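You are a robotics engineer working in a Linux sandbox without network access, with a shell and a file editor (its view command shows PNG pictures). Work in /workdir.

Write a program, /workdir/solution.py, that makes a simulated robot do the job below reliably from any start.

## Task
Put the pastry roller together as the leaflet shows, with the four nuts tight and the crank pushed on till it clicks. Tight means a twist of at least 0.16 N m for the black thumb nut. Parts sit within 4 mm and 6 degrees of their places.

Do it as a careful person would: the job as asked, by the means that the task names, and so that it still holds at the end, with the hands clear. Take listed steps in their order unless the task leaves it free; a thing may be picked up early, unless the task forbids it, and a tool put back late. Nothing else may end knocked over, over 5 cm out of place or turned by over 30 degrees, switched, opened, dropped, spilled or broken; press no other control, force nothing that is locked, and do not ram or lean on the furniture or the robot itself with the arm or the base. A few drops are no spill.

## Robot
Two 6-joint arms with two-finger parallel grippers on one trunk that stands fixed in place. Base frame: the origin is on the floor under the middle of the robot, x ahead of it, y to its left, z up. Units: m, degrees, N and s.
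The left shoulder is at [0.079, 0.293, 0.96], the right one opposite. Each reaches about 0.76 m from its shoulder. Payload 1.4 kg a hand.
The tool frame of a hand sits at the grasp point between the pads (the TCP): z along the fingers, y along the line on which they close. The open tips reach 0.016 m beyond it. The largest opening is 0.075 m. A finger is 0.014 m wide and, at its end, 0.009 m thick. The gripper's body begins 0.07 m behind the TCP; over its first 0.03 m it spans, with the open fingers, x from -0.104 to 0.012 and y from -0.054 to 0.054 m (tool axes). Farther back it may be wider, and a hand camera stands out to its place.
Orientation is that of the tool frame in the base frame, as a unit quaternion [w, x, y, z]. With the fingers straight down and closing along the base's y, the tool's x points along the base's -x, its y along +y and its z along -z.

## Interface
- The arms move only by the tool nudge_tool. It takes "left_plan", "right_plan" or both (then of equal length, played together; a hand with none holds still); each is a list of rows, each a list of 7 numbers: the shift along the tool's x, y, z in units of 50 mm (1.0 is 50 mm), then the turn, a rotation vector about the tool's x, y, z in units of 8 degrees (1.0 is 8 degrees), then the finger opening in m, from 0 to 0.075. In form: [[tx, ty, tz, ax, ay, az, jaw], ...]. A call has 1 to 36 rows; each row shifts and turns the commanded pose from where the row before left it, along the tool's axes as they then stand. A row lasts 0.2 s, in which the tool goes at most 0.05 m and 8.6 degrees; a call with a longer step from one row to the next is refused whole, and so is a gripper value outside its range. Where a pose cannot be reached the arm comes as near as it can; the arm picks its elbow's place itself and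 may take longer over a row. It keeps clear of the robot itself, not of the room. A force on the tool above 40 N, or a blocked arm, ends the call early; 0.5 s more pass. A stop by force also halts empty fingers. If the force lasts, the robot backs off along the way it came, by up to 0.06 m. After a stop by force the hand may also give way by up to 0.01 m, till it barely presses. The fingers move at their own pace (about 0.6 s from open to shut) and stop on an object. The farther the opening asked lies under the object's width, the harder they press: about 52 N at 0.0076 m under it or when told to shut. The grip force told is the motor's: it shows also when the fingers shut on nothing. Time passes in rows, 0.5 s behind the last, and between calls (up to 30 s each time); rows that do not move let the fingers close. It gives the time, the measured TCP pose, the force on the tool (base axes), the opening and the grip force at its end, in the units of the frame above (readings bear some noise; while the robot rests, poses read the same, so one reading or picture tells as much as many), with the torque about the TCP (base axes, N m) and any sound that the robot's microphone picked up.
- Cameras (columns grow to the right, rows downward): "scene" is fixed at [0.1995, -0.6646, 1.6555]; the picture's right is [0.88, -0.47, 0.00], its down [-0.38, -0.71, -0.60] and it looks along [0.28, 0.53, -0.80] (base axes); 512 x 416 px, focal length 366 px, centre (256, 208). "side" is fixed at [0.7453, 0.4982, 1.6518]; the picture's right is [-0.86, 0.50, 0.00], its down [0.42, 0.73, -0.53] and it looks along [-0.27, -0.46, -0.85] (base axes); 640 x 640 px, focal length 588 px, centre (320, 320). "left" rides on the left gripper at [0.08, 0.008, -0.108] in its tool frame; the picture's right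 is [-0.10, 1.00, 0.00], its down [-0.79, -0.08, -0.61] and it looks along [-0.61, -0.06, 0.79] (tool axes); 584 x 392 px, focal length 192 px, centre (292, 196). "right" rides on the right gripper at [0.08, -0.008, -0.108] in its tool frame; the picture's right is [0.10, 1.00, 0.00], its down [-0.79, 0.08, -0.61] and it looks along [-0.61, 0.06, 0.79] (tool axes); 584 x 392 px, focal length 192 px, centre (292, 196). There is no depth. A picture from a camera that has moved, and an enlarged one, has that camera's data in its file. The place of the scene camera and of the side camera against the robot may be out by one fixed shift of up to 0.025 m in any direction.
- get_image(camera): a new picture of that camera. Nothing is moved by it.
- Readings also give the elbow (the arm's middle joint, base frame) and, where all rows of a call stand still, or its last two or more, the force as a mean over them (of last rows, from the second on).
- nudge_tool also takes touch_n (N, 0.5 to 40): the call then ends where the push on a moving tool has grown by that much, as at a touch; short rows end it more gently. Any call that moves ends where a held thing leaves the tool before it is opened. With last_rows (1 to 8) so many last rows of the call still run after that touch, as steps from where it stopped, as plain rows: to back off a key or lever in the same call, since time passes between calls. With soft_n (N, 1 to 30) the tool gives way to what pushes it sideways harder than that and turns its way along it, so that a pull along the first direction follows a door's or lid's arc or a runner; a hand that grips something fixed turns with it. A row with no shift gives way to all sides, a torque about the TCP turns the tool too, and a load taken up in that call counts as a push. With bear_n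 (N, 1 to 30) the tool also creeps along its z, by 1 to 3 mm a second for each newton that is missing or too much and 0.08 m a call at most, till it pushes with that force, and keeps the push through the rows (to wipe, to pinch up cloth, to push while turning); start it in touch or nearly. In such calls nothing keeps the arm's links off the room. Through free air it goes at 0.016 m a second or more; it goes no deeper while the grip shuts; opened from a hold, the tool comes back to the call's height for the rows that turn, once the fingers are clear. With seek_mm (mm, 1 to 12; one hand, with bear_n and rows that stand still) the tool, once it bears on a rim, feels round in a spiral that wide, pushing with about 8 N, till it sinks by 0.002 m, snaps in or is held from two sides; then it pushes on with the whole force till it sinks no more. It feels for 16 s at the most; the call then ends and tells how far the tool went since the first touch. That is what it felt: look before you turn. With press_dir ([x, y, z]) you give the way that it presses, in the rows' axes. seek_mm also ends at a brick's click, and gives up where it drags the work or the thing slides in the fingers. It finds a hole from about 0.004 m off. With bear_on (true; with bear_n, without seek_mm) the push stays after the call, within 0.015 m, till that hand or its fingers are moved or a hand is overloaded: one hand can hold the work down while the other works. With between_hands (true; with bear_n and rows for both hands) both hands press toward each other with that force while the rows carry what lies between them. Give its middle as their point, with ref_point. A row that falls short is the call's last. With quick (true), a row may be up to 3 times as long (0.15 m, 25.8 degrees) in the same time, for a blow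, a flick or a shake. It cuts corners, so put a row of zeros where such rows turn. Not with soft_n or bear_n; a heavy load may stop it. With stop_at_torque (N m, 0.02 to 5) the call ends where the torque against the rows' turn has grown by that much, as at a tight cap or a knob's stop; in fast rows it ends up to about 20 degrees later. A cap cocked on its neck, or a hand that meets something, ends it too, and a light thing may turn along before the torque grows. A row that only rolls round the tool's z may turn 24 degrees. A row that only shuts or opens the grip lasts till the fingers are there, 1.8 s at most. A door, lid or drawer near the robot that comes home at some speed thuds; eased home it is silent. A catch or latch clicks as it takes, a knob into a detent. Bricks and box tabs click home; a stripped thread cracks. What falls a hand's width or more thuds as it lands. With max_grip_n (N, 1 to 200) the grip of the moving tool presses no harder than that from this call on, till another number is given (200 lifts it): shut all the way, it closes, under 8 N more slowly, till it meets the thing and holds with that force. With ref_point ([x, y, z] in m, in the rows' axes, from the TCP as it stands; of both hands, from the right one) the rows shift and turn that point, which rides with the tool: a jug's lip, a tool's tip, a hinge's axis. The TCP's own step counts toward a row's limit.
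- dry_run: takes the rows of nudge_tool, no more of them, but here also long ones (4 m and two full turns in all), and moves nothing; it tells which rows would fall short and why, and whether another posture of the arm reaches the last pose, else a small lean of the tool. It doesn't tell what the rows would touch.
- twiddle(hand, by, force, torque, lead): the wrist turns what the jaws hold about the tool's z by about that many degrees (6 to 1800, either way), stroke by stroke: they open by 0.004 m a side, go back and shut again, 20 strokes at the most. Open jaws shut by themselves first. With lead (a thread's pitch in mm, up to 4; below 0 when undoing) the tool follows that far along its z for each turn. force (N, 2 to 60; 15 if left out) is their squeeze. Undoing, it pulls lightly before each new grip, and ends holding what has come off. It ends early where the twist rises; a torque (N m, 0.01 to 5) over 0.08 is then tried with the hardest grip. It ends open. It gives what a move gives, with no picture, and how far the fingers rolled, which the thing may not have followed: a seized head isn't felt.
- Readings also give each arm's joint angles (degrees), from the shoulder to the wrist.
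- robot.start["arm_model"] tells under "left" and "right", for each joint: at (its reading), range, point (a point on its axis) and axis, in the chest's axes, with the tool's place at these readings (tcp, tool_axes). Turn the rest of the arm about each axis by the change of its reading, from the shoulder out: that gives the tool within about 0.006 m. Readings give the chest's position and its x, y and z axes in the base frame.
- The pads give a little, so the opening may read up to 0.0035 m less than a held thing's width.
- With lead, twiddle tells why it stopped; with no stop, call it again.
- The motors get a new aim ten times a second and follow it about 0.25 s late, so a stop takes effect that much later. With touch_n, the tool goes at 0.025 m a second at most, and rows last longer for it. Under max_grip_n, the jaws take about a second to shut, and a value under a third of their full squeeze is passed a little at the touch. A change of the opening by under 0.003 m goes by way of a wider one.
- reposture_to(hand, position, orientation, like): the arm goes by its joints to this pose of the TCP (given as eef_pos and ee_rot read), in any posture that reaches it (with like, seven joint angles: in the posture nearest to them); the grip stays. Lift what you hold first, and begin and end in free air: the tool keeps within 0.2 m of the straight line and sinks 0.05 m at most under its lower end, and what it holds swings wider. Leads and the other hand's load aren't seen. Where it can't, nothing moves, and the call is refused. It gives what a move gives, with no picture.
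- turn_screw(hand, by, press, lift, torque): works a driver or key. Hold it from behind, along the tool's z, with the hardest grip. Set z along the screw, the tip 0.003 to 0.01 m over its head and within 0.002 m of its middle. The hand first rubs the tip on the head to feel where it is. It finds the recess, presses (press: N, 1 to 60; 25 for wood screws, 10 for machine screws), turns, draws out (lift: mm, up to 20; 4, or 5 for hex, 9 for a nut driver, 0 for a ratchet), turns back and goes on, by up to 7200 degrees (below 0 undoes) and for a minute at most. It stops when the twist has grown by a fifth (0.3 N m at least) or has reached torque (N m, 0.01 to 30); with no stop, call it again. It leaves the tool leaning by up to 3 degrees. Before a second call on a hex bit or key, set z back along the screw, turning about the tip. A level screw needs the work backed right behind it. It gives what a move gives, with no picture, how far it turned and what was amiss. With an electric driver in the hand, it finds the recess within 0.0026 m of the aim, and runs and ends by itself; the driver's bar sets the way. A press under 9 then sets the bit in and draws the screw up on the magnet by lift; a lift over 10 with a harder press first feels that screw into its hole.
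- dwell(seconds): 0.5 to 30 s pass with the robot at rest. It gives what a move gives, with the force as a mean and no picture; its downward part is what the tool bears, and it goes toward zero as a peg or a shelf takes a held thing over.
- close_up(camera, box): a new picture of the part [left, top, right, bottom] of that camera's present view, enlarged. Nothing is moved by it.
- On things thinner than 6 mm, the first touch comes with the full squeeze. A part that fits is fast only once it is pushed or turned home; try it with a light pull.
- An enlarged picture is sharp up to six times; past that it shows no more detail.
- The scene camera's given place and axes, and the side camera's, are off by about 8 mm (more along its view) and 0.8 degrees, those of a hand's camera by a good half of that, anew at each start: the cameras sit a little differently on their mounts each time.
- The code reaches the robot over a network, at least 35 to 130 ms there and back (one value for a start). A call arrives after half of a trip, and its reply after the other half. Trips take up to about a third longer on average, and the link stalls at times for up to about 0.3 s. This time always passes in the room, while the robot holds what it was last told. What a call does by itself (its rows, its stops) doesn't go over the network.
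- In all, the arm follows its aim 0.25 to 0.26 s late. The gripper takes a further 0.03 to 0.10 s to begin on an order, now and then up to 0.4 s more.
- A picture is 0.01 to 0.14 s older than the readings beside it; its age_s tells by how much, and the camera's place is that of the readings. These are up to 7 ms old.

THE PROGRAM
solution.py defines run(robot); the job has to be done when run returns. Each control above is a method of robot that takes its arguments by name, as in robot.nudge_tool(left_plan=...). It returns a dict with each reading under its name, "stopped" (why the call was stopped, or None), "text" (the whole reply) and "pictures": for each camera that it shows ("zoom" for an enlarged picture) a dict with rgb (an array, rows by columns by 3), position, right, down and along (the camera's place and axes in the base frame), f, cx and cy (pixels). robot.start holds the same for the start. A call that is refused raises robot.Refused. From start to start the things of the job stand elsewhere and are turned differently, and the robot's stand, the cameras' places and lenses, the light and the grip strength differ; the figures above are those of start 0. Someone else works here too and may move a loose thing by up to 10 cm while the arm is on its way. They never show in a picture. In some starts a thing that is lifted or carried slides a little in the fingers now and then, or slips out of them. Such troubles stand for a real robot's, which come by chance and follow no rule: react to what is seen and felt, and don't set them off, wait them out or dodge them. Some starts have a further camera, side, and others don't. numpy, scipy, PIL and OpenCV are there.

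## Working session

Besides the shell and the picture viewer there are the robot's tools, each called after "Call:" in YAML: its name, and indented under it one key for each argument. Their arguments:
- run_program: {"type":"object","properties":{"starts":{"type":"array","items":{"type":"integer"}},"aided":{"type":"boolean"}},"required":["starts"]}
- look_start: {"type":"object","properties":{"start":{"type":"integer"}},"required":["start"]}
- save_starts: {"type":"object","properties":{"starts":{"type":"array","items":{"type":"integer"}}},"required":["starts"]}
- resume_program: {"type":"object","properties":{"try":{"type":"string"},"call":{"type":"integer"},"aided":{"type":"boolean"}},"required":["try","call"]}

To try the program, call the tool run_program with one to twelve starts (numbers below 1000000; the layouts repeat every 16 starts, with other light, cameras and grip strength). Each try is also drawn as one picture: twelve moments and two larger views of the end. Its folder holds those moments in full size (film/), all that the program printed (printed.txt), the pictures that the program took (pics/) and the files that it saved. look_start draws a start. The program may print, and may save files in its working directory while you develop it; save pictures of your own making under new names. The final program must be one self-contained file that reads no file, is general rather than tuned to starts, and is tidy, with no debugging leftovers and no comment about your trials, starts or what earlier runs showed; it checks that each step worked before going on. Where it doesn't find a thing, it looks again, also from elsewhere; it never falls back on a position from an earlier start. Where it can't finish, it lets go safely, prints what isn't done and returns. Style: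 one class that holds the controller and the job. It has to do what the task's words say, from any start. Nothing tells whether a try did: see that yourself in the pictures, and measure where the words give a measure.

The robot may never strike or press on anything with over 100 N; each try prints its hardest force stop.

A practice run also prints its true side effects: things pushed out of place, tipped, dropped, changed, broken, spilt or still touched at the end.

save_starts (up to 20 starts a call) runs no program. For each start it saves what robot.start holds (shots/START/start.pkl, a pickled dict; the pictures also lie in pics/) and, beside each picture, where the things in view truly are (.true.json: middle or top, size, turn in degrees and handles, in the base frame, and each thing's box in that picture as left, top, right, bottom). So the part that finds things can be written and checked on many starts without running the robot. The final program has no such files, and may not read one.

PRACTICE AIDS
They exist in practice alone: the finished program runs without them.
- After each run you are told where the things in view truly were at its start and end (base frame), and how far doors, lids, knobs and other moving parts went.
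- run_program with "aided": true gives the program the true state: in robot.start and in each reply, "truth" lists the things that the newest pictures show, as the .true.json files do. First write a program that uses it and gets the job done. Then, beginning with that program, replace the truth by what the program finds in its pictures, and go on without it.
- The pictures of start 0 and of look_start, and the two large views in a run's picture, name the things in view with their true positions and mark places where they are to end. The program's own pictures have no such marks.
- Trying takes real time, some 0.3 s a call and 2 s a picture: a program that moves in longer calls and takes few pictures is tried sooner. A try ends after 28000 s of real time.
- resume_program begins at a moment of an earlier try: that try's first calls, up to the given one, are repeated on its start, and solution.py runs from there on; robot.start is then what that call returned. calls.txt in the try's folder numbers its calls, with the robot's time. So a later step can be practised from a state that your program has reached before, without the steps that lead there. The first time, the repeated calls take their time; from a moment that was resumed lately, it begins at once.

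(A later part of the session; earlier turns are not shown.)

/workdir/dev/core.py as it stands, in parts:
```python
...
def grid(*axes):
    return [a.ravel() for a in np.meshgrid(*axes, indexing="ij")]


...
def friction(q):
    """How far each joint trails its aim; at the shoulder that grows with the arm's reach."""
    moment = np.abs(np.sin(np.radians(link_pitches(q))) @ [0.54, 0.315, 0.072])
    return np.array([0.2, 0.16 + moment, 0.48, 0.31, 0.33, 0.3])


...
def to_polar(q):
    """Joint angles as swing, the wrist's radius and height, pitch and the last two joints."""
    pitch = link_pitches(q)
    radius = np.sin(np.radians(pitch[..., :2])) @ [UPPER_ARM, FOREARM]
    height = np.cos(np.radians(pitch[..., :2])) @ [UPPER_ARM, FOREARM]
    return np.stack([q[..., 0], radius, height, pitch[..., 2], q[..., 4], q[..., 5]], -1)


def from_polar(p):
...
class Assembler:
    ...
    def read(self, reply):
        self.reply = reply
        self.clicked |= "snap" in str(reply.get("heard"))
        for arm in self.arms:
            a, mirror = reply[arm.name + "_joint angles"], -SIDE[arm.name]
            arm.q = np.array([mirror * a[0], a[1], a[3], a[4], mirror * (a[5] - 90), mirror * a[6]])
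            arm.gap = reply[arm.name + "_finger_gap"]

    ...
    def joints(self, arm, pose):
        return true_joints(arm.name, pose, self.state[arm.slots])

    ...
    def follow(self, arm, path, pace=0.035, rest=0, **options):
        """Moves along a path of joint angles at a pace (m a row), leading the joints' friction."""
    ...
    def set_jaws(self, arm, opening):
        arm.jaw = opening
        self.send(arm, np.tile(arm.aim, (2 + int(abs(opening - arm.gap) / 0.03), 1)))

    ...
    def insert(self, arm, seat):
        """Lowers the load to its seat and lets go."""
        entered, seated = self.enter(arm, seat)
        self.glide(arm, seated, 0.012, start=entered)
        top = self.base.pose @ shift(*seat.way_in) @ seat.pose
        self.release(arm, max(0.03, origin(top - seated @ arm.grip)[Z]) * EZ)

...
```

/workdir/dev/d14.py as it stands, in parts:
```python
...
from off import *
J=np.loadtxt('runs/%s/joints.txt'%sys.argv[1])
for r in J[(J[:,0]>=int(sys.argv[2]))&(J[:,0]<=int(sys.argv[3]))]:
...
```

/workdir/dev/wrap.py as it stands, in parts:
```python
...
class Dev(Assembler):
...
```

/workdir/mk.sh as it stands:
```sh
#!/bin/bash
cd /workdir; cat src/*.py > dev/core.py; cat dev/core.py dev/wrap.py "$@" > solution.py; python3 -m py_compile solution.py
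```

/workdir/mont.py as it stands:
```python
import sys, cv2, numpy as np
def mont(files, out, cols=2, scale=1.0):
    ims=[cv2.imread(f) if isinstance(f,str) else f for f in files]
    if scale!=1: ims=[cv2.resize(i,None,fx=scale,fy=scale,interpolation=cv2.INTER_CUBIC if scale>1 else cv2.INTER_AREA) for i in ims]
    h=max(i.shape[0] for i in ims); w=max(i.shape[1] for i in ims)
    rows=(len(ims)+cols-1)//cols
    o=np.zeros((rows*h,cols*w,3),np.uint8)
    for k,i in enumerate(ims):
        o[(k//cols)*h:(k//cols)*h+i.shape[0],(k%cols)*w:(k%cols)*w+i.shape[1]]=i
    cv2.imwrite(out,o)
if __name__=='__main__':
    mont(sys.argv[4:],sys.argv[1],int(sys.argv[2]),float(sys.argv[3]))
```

Call:
run_program:
  starts: [90,58,83]

```text
start 90: the program ran to its end; ended at 168 s after 130 calls; force stops 0; side effects: none; picture: runs/049_start90/film.png
truly, at the start (base frame, m): pastry roller base middle [0.51, -0.082, 0.812], turned -105.0 degrees; riser block middle [0.267, 0.033, 0.76], turned -161.0 degrees; riser block middle [0.39, 0.175, 0.764], turned -90.0 degrees; lower bearing middle [0.515, 0.225, 0.754], turned 68.0 degrees; lower bearing middle [0.376, 0.337, 0.754], turned -104.0 degrees; middle bearing middle [0.433, 0.083, 0.76], turned -76.0 degrees; middle bearing middle [0.496, 0.318, 0.764], turned -176.0 degrees; bearing cap middle [0.502, 0.175, 0.754], turned -90.0 degrees; bearing cap middle [0.576, 0.081, 0.75], turned 77.0 degrees; long drive roller middle [0.286, -0.367, 0.767], turned 180.0 degrees; short top roller middle [0.361, -0.358, 0.767], turned 180.0 degrees; feed table middle [0.582, -0.268, 0.789], turned 14.0 degrees; flour pan middle [0.44, -0.305, 0.757], turned -90.0 degrees; black thumb nut middle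 [0.237, 0.432, 0.749], turned 2.0 degrees; black thumb nut middle [0.296, 0.331, 0.753], turned -135.0 degrees; black thumb nut middle [0.298, -0.048, 0.749], turned -128.0 degrees
truly, at the end (base frame, m): pastry roller base middle [0.51, -0.082, 0.812], turned -105.0 degrees; riser block middle [0.267, 0.033, 0.76], turned -161.0 degrees; riser block middle [0.39, 0.175, 0.764], turned -90.0 degrees; lower bearing middle [0.515, 0.225, 0.754], turned 68.0 degrees; lower bearing middle [0.376, 0.337, 0.754], turned -104.0 degrees; middle bearing middle [0.433, 0.083, 0.76], turned -76.0 degrees; middle bearing middle [0.496, 0.318, 0.764], turned -176.0 degrees; bearing cap middle [0.502, 0.175, 0.754], turned -90.0 degrees; bearing cap middle [0.576, 0.081, 0.75], turned 77.0 degrees; long drive roller middle [0.286, -0.367, 0.767], turned 180.0 degrees; short top roller middle [0.361, -0.358, 0.767], turned 180.0 degrees; feed table middle [0.582, -0.268, 0.789], turned 14.0 degrees; flour pan middle [0.44, -0.305, 0.757], turned -90.0 degrees; black thumb nut middle [0.237, 0.432, 0.749], turned 2.0 degrees; black thumb nut middle [0.296, 0.331, 0.753], turned -135.0 degrees; black thumb nut middle [0.298, -0.048, 0.749], turned -128.0 degrees
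['stopped', 'text', 'taken', 'pictures']
[32, 50, 30.5, 74, -19, -57] 1.20 [4.2 4.6 4.6 3.7 3.7 4.2 4.2 4.2 4.2 4.2 4.8 4.8 4.8 4.8 4.8 3.9 3.9 4.5 4.5 4.5 4.5 4.5 4.5 4.5]
[32, 47, 36, 74, -19, -57] 1.10 [1.4 2.4 3.  3.  3.  3.  3.  3.  3.5 3.5 3.5 2.6 2.6 2.6 3.2 3.2 3.2 3.2 3.2 3.2 3.2 3.7 3.7 3.7]
[32, 42, 45, 74, -19, -57] 1.10 [5.  5.  5.  5.5 5.5 4.7 4.7 4.7 4.7 4.7 4.7 4.6 4.6 4.6 4.6 4.6 4.6 4.6 4.6 4.6 4.6 4.6 4.6 4.6]
[32, 36, 55, 74, -19, -57] 1.20 [3.5 3.5 3.5 3.5 3.5 3.5 3.5 3.5 3.5 2.7 2.7 2.7 2.7 2.7 2.7 2.7 2.7 2.7 2.7 2.7 2.7 2.7 2.7 2.7]
[21, 22, 77, 57, 7, 21] 1.20 [-4.7 -4.7 -4.7 -4.7 -4.  -4.  -4.  -4.  -4.  -4.  -4.  -4.  -4.  -4.  -4.  -4.6 -4.6 -4.6 -4.6 -4.6 -4.5 -4.5 -3.7 -3.7]

start 58: the program ran to its end; ended at 155 s after 130 calls; force stops 0; side effects: none; picture: runs/049_start58/film.png
truly, at the start (base frame, m): pastry roller base middle [0.51, -0.082, 0.812], turned -105.0 degrees; riser block middle [0.267, 0.033, 0.76], turned -161.0 degrees; riser block middle [0.39, 0.175, 0.764], turned -90.0 degrees; lower bearing middle [0.515, 0.225, 0.754], turned 68.0 degrees; lower bearing middle [0.376, 0.337, 0.754], turned -104.0 degrees; middle bearing middle [0.433, 0.083, 0.76], turned -76.0 degrees; middle bearing middle [0.496, 0.318, 0.764], turned -176.0 degrees; bearing cap middle [0.502, 0.175, 0.754], turned -90.0 degrees; bearing cap middle [0.576, 0.081, 0.75], turned 77.0 degrees; long drive roller middle [0.286, -0.367, 0.767], turned 180.0 degrees; short top roller middle [0.361, -0.358, 0.767], turned 180.0 degrees; feed table middle [0.582, -0.268, 0.789], turned 14.0 degrees; flour pan middle [0.44, -0.305, 0.757], turned -90.0 degrees; black thumb nut middle [0.237, 0.432, 0.749], turned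 2.0 degrees; black thumb nut middle [0.296, 0.331, 0.753], turned -135.0 degrees; black thumb nut middle [0.298, -0.048, 0.749], turned -128.0 degrees
truly, at the end (base frame, m): pastry roller base middle [0.51, -0.082, 0.812], turned -105.0 degrees; riser block middle [0.267, 0.033, 0.76], turned -161.0 degrees; riser block middle [0.39, 0.175, 0.764], turned -90.0 degrees; lower bearing middle [0.515, 0.225, 0.754], turned 68.0 degrees; lower bearing middle [0.376, 0.337, 0.754], turned -104.0 degrees; middle bearing middle [0.433, 0.083, 0.76], turned -76.0 degrees; middle bearing middle [0.496, 0.318, 0.764], turned -176.0 degrees; bearing cap middle [0.502, 0.175, 0.754], turned -90.0 degrees; bearing cap middle [0.576, 0.081, 0.75], turned 77.0 degrees; long drive roller middle [0.286, -0.367, 0.767], turned 180.0 degrees; short top roller middle [0.361, -0.358, 0.767], turned 180.0 degrees; feed table middle [0.582, -0.268, 0.789], turned 14.0 degrees; flour pan middle [0.44, -0.305, 0.757], turned -90.0 degrees; black thumb nut middle [0.237, 0.432, 0.749], turned 2.0 degrees; black thumb nut middle [0.296, 0.331, 0.753], turned -135.0 degrees; black thumb nut middle [0.298, -0.048, 0.749], turned -128.0 degrees
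['stopped', 'text', 'taken', 'pictures']
[32, 50, 30.5, 74, -19, -57] 1.00 [4.8 7.  7.  6.1 6.1 6.1 6.7 6.7 6.7 6.7 6.7 6.7 7.2 7.2 6.3 6.1 5.2 5.2 5.2 5.2 5.2 5.7 5.7 5.7]
[32, 47, 36, 74, -19, -57] 1.10 [4.  4.6 4.6 4.6 4.6 4.6 4.6 4.6 4.1 4.1 4.1 4.1 4.1 4.1 4.1 4.1 3.9 3.9 3.9 3.9 3.9 3.9 3.9 3.9]
[32, 42, 45, 74, -19, -57] 1.00 [2.9 2.7 2.7 1.9 2.4 2.4 2.4 2.4 2.4 2.4 2.4 2.4 2.4 2.4 2.9 2.9 2.9 2.9 2.9 2.9 2.9 2.9 2.1 2.1]
[32, 36, 55, 74, -19, -57] 1.00 [3.6 3.6 3.6 3.6 3.6 3.6 3.6 3.6 3.6 3.6 4.1 4.1 4.1 4.1 3.3 3.3 3.3 3.3 3.3 3.3 3.3 3.3 3.3 3.3]
[21, 22, 77, 57, 7, 21] 1.10 [-5.6 -5.6 -5.6 -5.6 -5.6 -5.6 -5.6 -5.6 -5.6 -5.6 -5.6 -4.9 -4.9 -4.9 -4.9 -4.9 -4.9 -4.9 -4.9 -4.9 -4.9 -4.9 -4.9 -4.9]

start 83: the program ran to its end; ended at 155 s after 130 calls; force stops 0; side effects: none; picture: runs/049_start83/film.png
truly, at the start (base frame, m): pastry roller base middle [0.352, -0.164, 0.812], turned -93.0 degrees; riser block middle [0.397, 0.264, 0.764], turned 96.0 degrees; riser block middle [0.387, 0.063, 0.764], turned -94.0 degrees; lower bearing middle [0.349, 0.167, 0.754], turned 174.0 degrees; lower bearing middle [0.507, 0.365, 0.75], turned 137.0 degrees; middle bearing middle [0.597, -0.067, 0.76], turned -24.0 degrees; middle bearing middle [0.414, 0.167, 0.764], turned 99.0 degrees; bearing cap middle [0.493, 0.12, 0.754], turned 160.0 degrees; bearing cap middle [0.548, -0.218, 0.75], turned 175.0 degrees; long drive roller middle [0.286, -0.467, 0.767], turned 180.0 degrees; short top roller middle [0.361, -0.458, 0.767], turned 180.0 degrees; feed table middle [0.554, -0.425, 0.789], turned 2.0 degrees; flour pan middle [0.44, -0.405, 0.757], turned -90.0 degrees; black thumb nut middle [0.488, 0.261, 0.753], turned -9.0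 degrees; black thumb nut middle [0.266, 0.201, 0.753], turned 145.0 degrees; black thumb nut middle [0.625, 0.1, 0.749], turned 77.0 degrees
truly, at the end (base frame, m): pastry roller base middle [0.352, -0.164, 0.812], turned -93.0 degrees; riser block middle [0.397, 0.264, 0.764], turned 96.0 degrees; riser block middle [0.387, 0.063, 0.764], turned -94.0 degrees; lower bearing middle [0.349, 0.167, 0.754], turned 174.0 degrees; lower bearing middle [0.507, 0.365, 0.75], turned 137.0 degrees; middle bearing middle [0.597, -0.067, 0.76], turned -24.0 degrees; middle bearing middle [0.414, 0.167, 0.764], turned 99.0 degrees; bearing cap middle [0.493, 0.12, 0.754], turned 160.0 degrees; bearing cap middle [0.548, -0.218, 0.75], turned 175.0 degrees; long drive roller middle [0.286, -0.467, 0.767], turned 180.0 degrees; short top roller middle [0.361, -0.458, 0.767], turned 180.0 degrees; feed table middle [0.554, -0.425, 0.789], turned 2.0 degrees; flour pan middle [0.44, -0.405, 0.757], turned -90.0 degrees; black thumb nut middle [0.488, 0.261, 0.753], turned -9.0 degrees; black thumb nut middle [0.266, 0.201, 0.753], turned 145.0 degrees; black thumb nut middle [0.625, 0.1, 0.749], turned 77.0 degrees
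['stopped', 'text', 'taken', 'pictures']
[32, 50, 30.5, 74, -19, -57] 1.00 [4.3 4.3 4.3 4.3 4.3 4.3 4.3 4.3 4.3 4.3 4.3 4.3 4.3 4.3 4.3 3.4 3.4 4.  4.  4.  4.  4.  4.  3.8]
[32, 47, 36, 74, -19, -57] 1.00 [4.2 4.2 4.2 4.2 4.6 4.6 4.6 4.6 4.6 4.6 4.6 4.6 4.6 4.6 5.1 5.1 4.2 4.2 4.2 4.2 4.2 4.2 4.2 4.2]
[32, 42, 45, 74, -19, -57] 1.00 [4.7 4.8 4.8 4.8 4.8 3.9 3.9 3.9 3.9 3.9 3.9 3.9 3.9 4.5 4.5 4.5 4.5 4.5 4.5 4.5 4.5 4.5 4.5 4.5]
[32, 36, 55, 74, -19, -57] 1.00 [4.2 4.2 4.2 4.2 4.2 4.2 4.2 4.7 4.  4.  4.  4.  4.  4.  4.  4.  4.  4.  4.  4.5 4.5 4.5 4.5 4.5]
[21, 22, 77, 57, 7, 21] 1.10 [-3.  -3.  -3.  -3.  -3.  -3.  -3.  -3.5 -3.5 -3.5 -3.5 -3.5 -3.5 -3.5 -3.5 -3.5 -2.8 -2.8 -2.8 -2.8 -2.8 -2.8 -3.3 -3.3]
```

```bash
cd /workdir; export OMP_NUM_THREADS=1; cat > dev/d16.py <<'E'
import sys; sys.path.insert(0,'dev')
from off import *
import matplotlib; matplotlib.use('Agg')
import matplotlib.pyplot as plt
runs=sys.argv[1:]
f,ax=plt.subplots(len(runs)*2,1,figsize=(16,4.5*len(runs)))
for k,run in enumerate(runs):
  J=np.loadtxt('runs/%s/joints.txt'%run)
  for side in (0,1):
    R=J[(J[:,1]==side)&(J[:,2]==1)&(J[:,4]>=6)]
    aim,q,way,st=R[:,17:23],R[:,23:29],R[:,29:35],R[:,35:41]
    res=q-aim+np.array([friction(x) for x in q])*st*way
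    a=ax[2*k+side]
    for j,c in ((1,'r'),(2,'g'),(3,'b')): a.plot(R[:,0],res[:,j],c+'.-',lw=.5)
    a.plot(R[:,0],q[:,2]/20-6,'k.',ms=3); a.set_ylim(-5,5); a.set_title(run+' '+'LR'[side]); a.grid()
plt.tight_layout(); plt.savefig('/tmp/p.png',dpi=80)
E
python3 dev/d16.py 047_start90 046_start58 2>&1 | tail -3
```

```text
    import matplotlib; matplotlib.use('Agg')
    ^^^^^^^^^^^^^^^^^
ModuleNotFoundError: No module named 'matplotlib'
```

```bash
cd /workdir; export OMP_NUM_THREADS=1; cat > dev/d16.py <<'E'
import sys; sys.path.insert(0,'dev')
from off import *
for run in sys.argv[1:]:
  J=np.loadtxt('runs/%s/joints.txt'%run)
  for side in (0,1):
    R=J[(J[:,1]==side)&(J[:,2]==1)&(J[:,4]>=8)]
    aim,q,way,st=R[:,17:23],R[:,23:29],R[:,29:35],R[:,35:41]
    res=q-aim+np.array([friction(x) for x in q])*st*way
    e=np.abs(res[:,1:4]).max(1)
    print(run,'LR'[side],len(R),'med %.2f'%np.median(e))
    for r,x in zip(R[e>1.5],res[e>1.5]): print('    ',int(r[0]),'load' if r[3] else '',int(r[4]),np.round(r[23:29]),np.round(x,1))
E
python3 dev/d16.py 047_start90 046_start58 2>&1 | head -120
```

```text
047_start90 L 175 med 0.57
     161 load 23 [-51.  55.  45.  45. -23. -29.] [-0.2  0.6 -0.4  3.1  0.6 -0.3]
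     200 load 8 [-51.  54.  51.  40. -25. -30.] [ 0.3  1.5 -0.7  2.3  1.  -0.1]
     216 load 8 [-51.  59.  60.  25. -25. -29.] [ 0.3  1.3 -0.6  2.4  0.9  0. ]
     228 load 15 [-35.  41.  63.  43. -11. -19.] [ 0.2 -0.3  0.7  2.   0.8 -0. ]
     616 load 23 [-52.  62.  29.  57. -27. -36.] [ 0.3  1.5 -3.   2.4  0.7 -0.1]
     712 load 27 [-38.  60.  33.  58. -32. -43.] [ 0.  -1.1  2.  -0.7  0.   0.1]
     721 load 19 [-38.  58.  38.  54. -30. -40.] [ 0.  -1.9  4.6 -1.8  0.3 -0.1]
     1064  18 [-38.  60.  32.  72. -23. -50.] [ 0.3  1.  -2.3  1.1  0.2  0.4]
     1068  17 [-29.  60.  34.  71.  25.  48.] [ 0.2  1.4 -1.9  1.2 -0.2 -0.3]
     1073  17 [-30.  60.  35.  70.  24.  47.] [-0.   1.4 -1.5  0.6 -0.8 -0.6]
     1078  17 [-29.  59.  35.  70.  25.  48.] [ 0.2  1.  -2.2  1.1 -0.2 -0.3]
     1084  17 [-30.  60.  35.  70.  24.  48.] [-0.   1.4 -1.5  0.5 -1.  -0.4]
     1094  17 [-30.  60.  35.  70.  24.  48.] [ 0.   1.4 -1.8  0.9 -0.7 -0.2]
     1109  17 [-30.  60.  34.  70.  24.  48.] [-0.1  2.  -2.4  1.6 -0.5 -0.2]
     1111  18 [-37.  56.  40.  67. -22. -50.] [ 0.3 -0.9  2.1 -1.4  0.1  0.6]
     1357  8 [-23.  36.  58.  66. -10. -23.] [ 0.3  1.7 -1.4  0.7  0.1  0.4]
     1532  8 [-1. 46. 33. 83. 11. -3.] [ 0.3  0.3 -1.9  0.9  0.3  0.4]
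     1596  8 [-1. 47. 33. 82. 10. -4.] [ 0.1  0.8 -1.8  0.6 -0.2 -0.1]
     1657  8 [-1. 48. 31. 84. 10. -3.] [-0.1  1.5 -3.4  1.6 -0.   0.1]
     1715  8 [-1. 47. 33. 83. 10. -4.] [ 0.   0.8 -1.8  0.7 -0.   0. ]
     1835  8 [-1. 47. 32. 83. 11. -3.] [ 0.2  0.9 -2.8  1.   0.2  0.1]
     1870  8 [-23.  33.  64.  63. -10. -23.] [ 0.2 -0.3  2.7 -1.   0.1  0.5]
     1960  8 [-0. 45. 37. 80. 11. -3.] [ 0.2 -0.7  1.7 -1.1 -0.  -0. ]
     2021  8 [-1. 44. 38. 81. 10. -4.] [-0.  -1.6  2.6 -1.1 -0.2 -0.1]
047_start90 R 277 med 0.74
     55  8 [10. 39. 44. 70. -7. 10.] [-0.1  0.4 -1.6  0.9 -0.2 -0.1]
     550  38 [  20.   45.   49.   81.  -10. -112.] [-0.2 -0.3  0.5 -3.5 -0.   0. ]
     571  34 [16. 45. 58. 72. 11. 92.] [-0.1 -0.7  1.9 -0.2  1.4 -0.2]
     577  35 [  20.   44.   60.   74.  -10. -111.] [ 0.  -0.5  1.6  0.8 -0.   0.4]
     585  34 [17. 46. 58. 72. 11. 92.] [-0.1 -0.6  1.8  0.4  1.7 -0.2]
     599  35 [  20.   44.   60.   74.  -10. -112.] [ 0.1 -0.5  1.5  0.5 -0.   0.6]
     703  29 [-49.  -8. 109.  74.   0.   0.] [ 0.8  1.8 -1.7 -0.4  0.  -0.9]
     749  16 [35. 56. 34. 58. 24. 46.] [-0.1 -1.5 -0.9 -1.3  1.4 -0.7]
     751  18 [ 27.  63.  21.  62. -26. -45.] [ -0.2  -5.8  -4.4 -10.1  -3.    0.1]
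     755  16 [36. 59. 35. 58. 28. 48.] [  1.   -5.1  -3.5 -13.5  -0.6   2.2]
     785  14 [34. 57. 36. 58. 20. 40.] [-0.3 -0.2  1.8 -1.5 -0.6 -0.6]
     787  15 [ 28.  58.  36.  59. -20. -39.] [-0.  -0.8  2.6 -1.7 -0.2  0.2]
     789  14 [34. 57. 37. 57. 20. 40.] [-0.3 -1.5  3.5 -2.8  0.2 -0.9]
     791  16 [ 28.  58.  37.  59. -21. -40.] [ 0.1 -1.   3.2 -1.9 -0.1 -0.2]
     795  14 [34. 57. 36. 58. 20. 39.] [-0.3 -2.1  3.2 -2.2 -0.1 -1. ]
     797  15 [ 28.  58.  37.  58. -20. -39.] [ 0.1 -1.   3.  -2.  -0.2 -0.1]
     801  14 [34. 58. 35. 58. 19. 40.] [-0.4 -1.1  2.9 -2.1 -1.1 -0.2]
     803  15 [ 28.  58.  35.  59. -20. -39.] [ 0.1 -1.   2.3 -1.7 -0.   0.3]
     806  14 [34. 58. 36. 58. 19. 40.] [-0.4 -1.1  2.7 -2.4 -0.8 -0.1]
     817  14 [34. 57. 38. 57. 20. 40.] [-0.2 -0.6  2.6 -1.8 -0.4 -0.5]
     819  16 [ 28.  57.  36.  58. -20. -39.] [-0.1 -0.3  1.6 -1.  -0.3  0.1]
     823  14 [34. 58. 37. 57. 19. 40.] [-0.4 -0.8  2.7 -2.  -0.8 -0.4]
     825  16 [ 28.  58.  36.  58. -20. -39.] [ 0.  -0.8  1.6 -1.2 -0.3 -0. ]
     829  14 [34. 57. 38. 57. 19. 40.] [-0.3 -1.   2.5 -2.3 -0.9 -0.5]
     833  14 [34. 58. 36. 57. 21. 40.] [-0.4 -0.7  0.9 -1.9  0.2 -0.5]
     839  14 [34. 56. 39. 56. 20. 40.] [-0.2 -0.4  2.3 -1.8 -0.4 -0.8]
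     841  16 [ 28.  57.  38.  57. -20. -39.] [ 0.1 -1.1  2.5 -1.9 -0.1  0.2]
     844  14 [34. 58. 35. 58. 20. 40.] [-0.3 -0.8  1.3 -1.6 -0.6 -0.5]
     850  14 [34. 57. 39. 56. 19. 40.] [-0.4 -1.3  2.4 -2.6 -1.1 -0.6]
     852  16 [ 28.  57.  38.  57. -20. -40.] [ 0.1 -1.   2.6 -1.6 -0.5  0. ]
     858  15 [ 28.  57.  38.  56. -20. -39.] [ 0.1 -1.   1.7 -1.8  0.   0.2]
     861  14 [34. 58. 37. 57. 19. 40.] [-0.4 -0.9  2.  -1.8 -1.1 -0.2]
     867  14 [34. 57. 38. 57. 19. 40.] [-0.1 -1.   2.6 -1.6 -0.9 -0.8]
     869  15 [ 28.  58.  37.  57. -20. -39.] [ 0.1 -0.7  1.7 -1.3 -0.1  0. ]
     871  14 [34. 57. 38. 56. 21. 40.] [-0.3 -1.   2.3 -2.1  0.1 -0.7]
     891  15 [ 28.  57.  39.  56. -20. -39.] [ 0.3 -0.6  2.3 -2.6 -0.   0.3]
     894  14 [34. 58. 37. 57. 19. 40.] [-0.3 -0.3  1.7 -2.3 -1.1 -0. ]
     900  14 [34. 57. 39. 56. 19. 40.] [-0.1 -0.6  1.8 -1.8 -1.1 -0.8]
     902  15 [ 28.  57.  38.  57. -20. -39.] [ 0.3 -1.1  2.1 -1.8 -0.3  0. ]
     913  22 [-49.  -9. 107.  76.   3.   0.] [ 0.9  1.6 -3.7  2.2  2.4 -0.1]
     936 load 25 [ 30.  56.  30.  74. -28. -69.] [-0.1 -0.1 -2.3 -0.2 -0.  -0.2]
     956 load 27 [ 32.  56.  30.  74. -19. -57.] [-0.2 -0.3  0.7 -1.8 -0.1  0.2]
     975 load 13 [ 32.  54.  33.  72. -19. -58.] [-0.1 -1.6  1.3 -2.6 -0.3 -0.2]
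     994 load 10 [ 30.  54.  35.  74. -28. -72.] [-0.1 -1.8  2.4 -2.6  0.1 -0.3]
     1039 load 31 [40. 54. 41. 69. 28. 71.] [-0.1 -1.2  2.2 -1.9 -0.6 -0.9]
     1329  8 [14. 46. 44. 80.  1. 14.] [-0.2 -0.4  3.2 -3.8 -0.2 -0.1]
     1342  15 [ 9. 41. 46. 80. -9. 10.] [-0.1 -0.1  0.7 -1.7 -0.3  0.4]
     1406  10 [12. 47. 45. 47.  6. 10.] [ 0.1  1.1 -2.2  0.9 -0.1 -0.2]
     1412  20 [ 9. 41. 43. 80. -9. 10.] [-0.2 -0.4 -1.4 -2.3 -0.2  0.3]
     1440  8 [10. 42. 39. 73. -7. 10.] [-0.1  1.3 -3.6  2.5  0.  -0.1]
     1479  10 [ 9. 42. 44. 80. -9. 10.] [-0.2  0.  -0.9 -1.8  0.1  0.1]
     1507  8 [10. 40. 44. 72. -7. 10.] [ 0.3  0.4 -1.2  1.6  0.   0.3]
     1577  8 [ 9. 38. 47. 70. -7. 10.] [-0.4 -0.9  2.2 -0.2 -0.4 -0.1]
     1644  8 [10. 39. 45. 72. -7. 10.] [-0.2  0.5 -0.8  2.  -0.3  0.1]
     1702  8 [10. 41. 41. 72. -7. 10.] [-0.2  0.2 -1.8  1.3 -0.1 -0.1]
     1764  8 [10. 40. 42. 72. -7. 10.] [-0.2  0.6 -1.9  1.4 -0.   0.3]
     1822  8 [10. 38. 48. 70. -7. 10.] [-0.1 -1.5  2.8 -0.2 -0.4  0.2]
     1848  10 [33. 36. 51. 62. 14. 30.] [ 0.1 -1.4  1.6 -0.5  0.3 -0. ]
     1855  12 [ 9. 41. 45. 80. -9. 10.] [ 0.  -0.8  0.  -1.8  0.3 -0. ]
     1883  8 [10. 40. 45. 72. -7. 10.] [ 0.   1.1 -1.   1.9 -0.6  0.3]
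     1915  10 [32. 36. 51. 63. 14. 30.] [-0.1 -1.3  1.7 -0.4  0.1 -0.1]
     1947  8 [10. 38. 46. 70. -6. 10.] [ 0.  -1.1  1.7 -0.2  0.2  0.3]
     1980  10 [10. 41. 46. 80. -9. 10.] [ 0.2 -0.5  0.8 -1.5 -0.1  0.1]
046_start58 L 43 med 0.54
     121 load 26 [-51.  56.  44.  46. -23. -29.] [-0.   1.5 -0.1  2.1  0.4 -0.1]
     161 load 8 [-51.  56.  46.  43. -23. -29.] [ 0.4  1.1 -0.8  2.7  0.8  0.1]
     186 load 9 [-51.  55.  48.  43. -23. -29.] [ 0.6  1.  -0.8  2.7  0.9  0.3]
     187 load 8 [-51.  57.  44.  44. -23. -29.] [0.4 0.7 0.1 1.9 0.7 0.3]
     188 load 8 [-51.  55.  49.  42. -23. -29.] [ 0.4  1.4 -0.7  2.3  0.8  0.3]
     189 load 8 [-51.  56.  46.  43. -23. -30.] [ 0.6  0.9 -0.1  2.   0.8  0.1]
     190 load 8 [-51.  56.  46.  43. -23. -29.] [ 0.3  1.2 -0.5  2.4  0.7  0.1]
     192 load 15 [-58.  36. 107.  -5.   2.  -0.] [ 0.3  0.8  0.4  2.3 -0.3  0.1]
046_start58 R 80 med 0.86
     207 load 29 [19. 44. 55. 71.  4. 35.] [-0.2  1.8 -1.4  1.   0.2  0.1]
     332 load 17 [ 31.  45.  55.  60.  -5. -44.] [ 0.4  1.6  1.3  0.4 -0.3  0.3]
     451  35 [  19.   46.   46.   80.   -9. -112.] [-0.2 -0.6 -0.3 -5.8  0.  -0. ]
     458  34 [16. 46. 57. 72. 11. 92.] [ 0.  -0.3  1.7  0.3  1.1  0.2]
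     460  36 [  20.   45.   57.   77.  -10. -112.] [ 0.1 -0.3  1.3  2.8  0.1  0.2]
     463  34 [17. 45. 57. 72. 11. 91.] [ 0.1 -0.7  1.5  2.   1.4 -0.6]
     465  36 [  20.   45.   58.   76.  -10. -111.] [ 0.1 -0.8  1.7  2.6  0.2  0.5]
     467  34 [16. 46. 57. 72. 11. 92.] [-0.  -0.8  1.7  2.3  2.2 -0.3]
     469  35 [  20.   45.   58.   75.  -10. -112.] [ 0.1 -1.1  2.6  1.7  0.1  0.2]
     472  34 [17. 46. 57. 72. 11. 92.] [ 0.  -1.1  2.4  1.5  1.3 -0.2]
     474  35 [  20.   45.   58.   76.  -10. -112.] [-0.  -0.9  2.2  2.1 -0.1  0.1]
     477  34 [17. 46. 58. 71. 11. 91.] [-0.1 -1.1  2.8  1.1  1.3 -0.7]
     479  36 [  20.   45.   58.   75.  -10. -112.] [ 0.1 -1.2  2.8  1.7  0.1  0.2]
     482  34 [17. 46. 58. 71. 11. 91.] [ 0.  -1.2  3.3  0.9  1.3 -0.3]
     484  35 [  20.   45.   58.   76.  -10. -112.] [-0.1 -1.3  2.7  1.8 -0.1 -0. ]
     589  18 [-50.  -8. 110.  75.   0.   1.] [ 0.6  1.4 -1.5  0.4  0.5 -0.7]
     622  14 [ 27.  58.  25.  66. -23. -46.] [ 0.1 -2.4  1.6 -2.8  0.2 -0.1]
     624  15 [22. 31. 52. 80. -5. 21.] [ 0.1  1.5 -2.9  2.6  0.1 -0.4]
     630  14 [ 27.  58.  26.  66. -21. -43.] [ 0.2 -1.4  1.7 -1.7  0.4  0.2]
     632  14 [21. 31. 52. 79. -6. 20.] [-0.2  0.8 -1.8  1.5 -0.4 -0.4]
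     640  15 [21. 31. 53. 79. -5. 21.] [ 0.1  1.  -1.9  1.8 -0.  -0.2]
```

```bash
cd /workdir; export OMP_NUM_THREADS=1; python3 - <<'E'
import numpy as np
J=np.loadtxt('runs/047_start90/joints.txt')
for n in (956,975,994,1329,1331):
    r=J[J[:,0]==n][0]; print(n,r[4],np.round(r[11:17],1).tolist(),np.round(r[17:23],1).tolist())
E
cat > dev/r20.py <<'E'
def run(robot):
    a=Dev(robot); arm=a.arms[1]; a.set_jaws(arm,0.0)
    J=np.loadtxt('../047_start90/joints.txt')
    for n,slow in ((975,0),(994,0),(994,1),(1329,0)):
        r=J[J[:,0]==n][0]; q0,q1=r[11:17]-[0,12,0,0,0,0],r[17:23]-[0,3,0,0,0,0]
        a.follow(arm,np.linspace(arm.q,q0,30),.038,rest=1)
        p=to_polar(np.array([arm.q,q1])); up=p.copy(); up[:,2]=p[:,2].max()+.0; up[:,1]=np.minimum(up[:,1],np.sqrt(.512**2-up[:,2]**2))
        path=from_polar(np.concatenate([np.linspace(x,y,20) for x,y in zip([p[0],up[0],up[1]],[up[0],up[1],p[1]])]))
        a.follow(arm,path,.02 if slow else .038,rest=1); out=[]
        for k in range(14):
            d=robot.get_image(camera='right'); out.append(next(iter(d['pictures'].values()))['position'][2]*1e3)
        t=a.reply['t']; q=arm.q; a.read(robot.dwell(seconds=.5))
        print(n,slow,'%.1f s'%(a.reply['t']-t-1),np.round(np.array(out)-out[-1],1),q-arm.q)
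E
./mk.sh dev/r20.py
```

```text
956 27.0 [46.6, 24.0, 112.5, 32.4, 21.6, 75.9] [32.3, 57.7, 29.6, 75.3, -19.2, -57.7]
975 13.0 [38.2, 24.5, 112.7, 33.5, -21.8, -80.6] [32.4, 56.8, 31.6, 74.8, -18.6, -57.4]
994 10.0 [42.0, 27.0, 111.2, 15.7, -21.3, -43.4] [29.9, 57.0, 32.8, 76.2, -27.9, -71.8]
1329 8.0 [14.8, 19.3, 98.1, 28.2, 14.9, 27.8] [14.1, 47.0, 40.7, 83.4, 1.4, 14.1]
1331 4.0 [14.0, 45.6, 44.2, 79.5, 1.3, 14.2] [21.4, 21.8, 78.5, 55.7, 7.3, 21.0]
```

Call:
run_program:
  starts: [90,83]

```text
start 90: the program ran to its end; ended at 41 s after 69 calls; force stops 0; side effects: none; picture: runs/050_start90/film.png
truly, at the start (base frame, m): pastry roller base middle [0.51, -0.082, 0.812], turned -105.0 degrees; riser block middle [0.267, 0.033, 0.76], turned -161.0 degrees; riser block middle [0.39, 0.175, 0.764], turned -90.0 degrees; lower bearing middle [0.515, 0.225, 0.754], turned 68.0 degrees; lower bearing middle [0.376, 0.337, 0.754], turned -104.0 degrees; middle bearing middle [0.433, 0.083, 0.76], turned -76.0 degrees; middle bearing middle [0.496, 0.318, 0.764], turned -176.0 degrees; bearing cap middle [0.502, 0.175, 0.754], turned -90.0 degrees; bearing cap middle [0.576, 0.081, 0.75], turned 77.0 degrees; long drive roller middle [0.286, -0.367, 0.767], turned 180.0 degrees; short top roller middle [0.361, -0.358, 0.767], turned 180.0 degrees; feed table middle [0.582, -0.268, 0.789], turned 14.0 degrees; flour pan middle [0.44, -0.305, 0.757], turned -90.0 degrees; black thumb nut middle [0.237, 0.432, 0.749], turned 2.0 degrees; black thumb nut middle [0.296, 0.331, 0.753], turned -135.0 degrees; black thumb nut middle [0.298, -0.048, 0.749], turned -128.0 degrees
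truly, at the end (base frame, m): pastry roller base middle [0.51, -0.082, 0.812], turned -105.0 degrees; riser block middle [0.267, 0.033, 0.76], turned -161.0 degrees; riser block middle [0.39, 0.175, 0.764], turned -90.0 degrees; lower bearing middle [0.515, 0.225, 0.754], turned 68.0 degrees; lower bearing middle [0.376, 0.337, 0.754], turned -104.0 degrees; middle bearing middle [0.433, 0.083, 0.76], turned -76.0 degrees; middle bearing middle [0.496, 0.318, 0.764], turned -176.0 degrees; bearing cap middle [0.502, 0.175, 0.754], turned -90.0 degrees; bearing cap middle [0.576, 0.081, 0.75], turned 77.0 degrees; long drive roller middle [0.286, -0.367, 0.767], turned 180.0 degrees; short top roller middle [0.361, -0.358, 0.767], turned 180.0 degrees; feed table middle [0.582, -0.268, 0.789], turned 14.0 degrees; flour pan middle [0.44, -0.305, 0.757], turned -90.0 degrees; black thumb nut middle [0.237, 0.432, 0.749], turned 2.0 degrees; black thumb nut middle [0.296, 0.331, 0.753], turned -135.0 degrees; black thumb nut middle [0.298, -0.048, 0.749], turned -128.0 degrees
975 0 2.4 s [ 4.3 -1.2 -2.3 -1.5 -1.6 -1.7 -1.7 -1.7 -1.7  0.   0.   0.   0.   0. ] [ 0.  -0.7  0.5 -0.8  0.   0. ]
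994 0 2.2 s [-1.6  1.7  5.4  8.5  4.5  3.7  0.3 -0.8  0.1  0.   0.   0.   0.   0. ] [ 0.1  0.  -0.1  3.6  0.  -0.3]
994 1 2.3 s [-2.2 -2.  -2.  -1.9 -2.1 -2.  -0.2  0.   0.   0.   0.   0.   0.   0. ] [ 0.  -0.3  0.4 -0.6  0.   0. ]
1329 0 2.3 s [-0.9  0.   0.   0.   0.   0.   0.   0.   0.   0.   0.   0.   0.   0. ] [ 0.  -0.1  0.9  0.1  0.   0. ]

start 83: the program ran to its end; ended at 33 s after 69 calls; force stops 0; side effects: none; picture: runs/050_start83/film.png
truly, at the start (base frame, m): pastry roller base middle [0.352, -0.164, 0.812], turned -93.0 degrees; riser block middle [0.397, 0.264, 0.764], turned 96.0 degrees; riser block middle [0.387, 0.063, 0.764], turned -94.0 degrees; lower bearing middle [0.349, 0.167, 0.754], turned 174.0 degrees; lower bearing middle [0.507, 0.365, 0.75], turned 137.0 degrees; middle bearing middle [0.597, -0.067, 0.76], turned -24.0 degrees; middle bearing middle [0.414, 0.167, 0.764], turned 99.0 degrees; bearing cap middle [0.493, 0.12, 0.754], turned 160.0 degrees; bearing cap middle [0.548, -0.218, 0.75], turned 175.0 degrees; long drive roller middle [0.286, -0.467, 0.767], turned 180.0 degrees; short top roller middle [0.361, -0.458, 0.767], turned 180.0 degrees; feed table middle [0.554, -0.425, 0.789], turned 2.0 degrees; flour pan middle [0.44, -0.405, 0.757], turned -90.0 degrees; black thumb nut middle [0.488, 0.261, 0.753], turned -9.0 degrees; black thumb nut middle [0.266, 0.201, 0.753], turned 145.0 degrees; black thumb nut middle [0.625, 0.1, 0.749], turned 77.0 degrees
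truly, at the end (base frame, m): pastry roller base middle [0.352, -0.164, 0.812], turned -93.0 degrees; riser block middle [0.397, 0.264, 0.764], turned 96.0 degrees; riser block middle [0.387, 0.063, 0.764], turned -94.0 degrees; lower bearing middle [0.349, 0.167, 0.754], turned 174.0 degrees; lower bearing middle [0.507, 0.365, 0.75], turned 137.0 degrees; middle bearing middle [0.597, -0.067, 0.76], turned -24.0 degrees; middle bearing middle [0.414, 0.167, 0.764], turned 99.0 degrees; bearing cap middle [0.493, 0.12, 0.754], turned 160.0 degrees; bearing cap middle [0.548, -0.218, 0.75], turned 175.0 degrees; long drive roller middle [0.286, -0.467, 0.767], turned 180.0 degrees; short top roller middle [0.361, -0.458, 0.767], turned 180.0 degrees; feed table middle [0.554, -0.425, 0.789], turned 2.0 degrees; flour pan middle [0.44, -0.405, 0.757], turned -90.0 degrees; black thumb nut middle [0.488, 0.261, 0.753], turned -9.0 degrees; black thumb nut middle [0.266, 0.201, 0.753], turned 145.0 degrees; black thumb nut middle [0.625, 0.1, 0.749], turned 77.0 degrees
975 0 0.9 s [0. 0. 0. 0. 0. 0. 0. 0. 0. 0. 0. 0. 0. 0.] [0. 0. 0. 0. 0. 0.]
994 0 0.8 s [0. 0. 0. 0. 0. 0. 0. 0. 0. 0. 0. 0. 0. 0.] [ 0.   0.   0.  -0.1  0.   0. ]
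994 1 0.8 s [-0.1  0.   0.   0.   0.   0.   0.   0.   0.   0.   0.   0.   0.   0. ] [0. 0. 0. 0. 0. 0.]
1329 0 0.8 s [0. 0. 0. 0. 0. 0. 0. 0. 0. 0. 0. 0. 0. 0.] [0. 0. 0. 0. 0. 0.]
```

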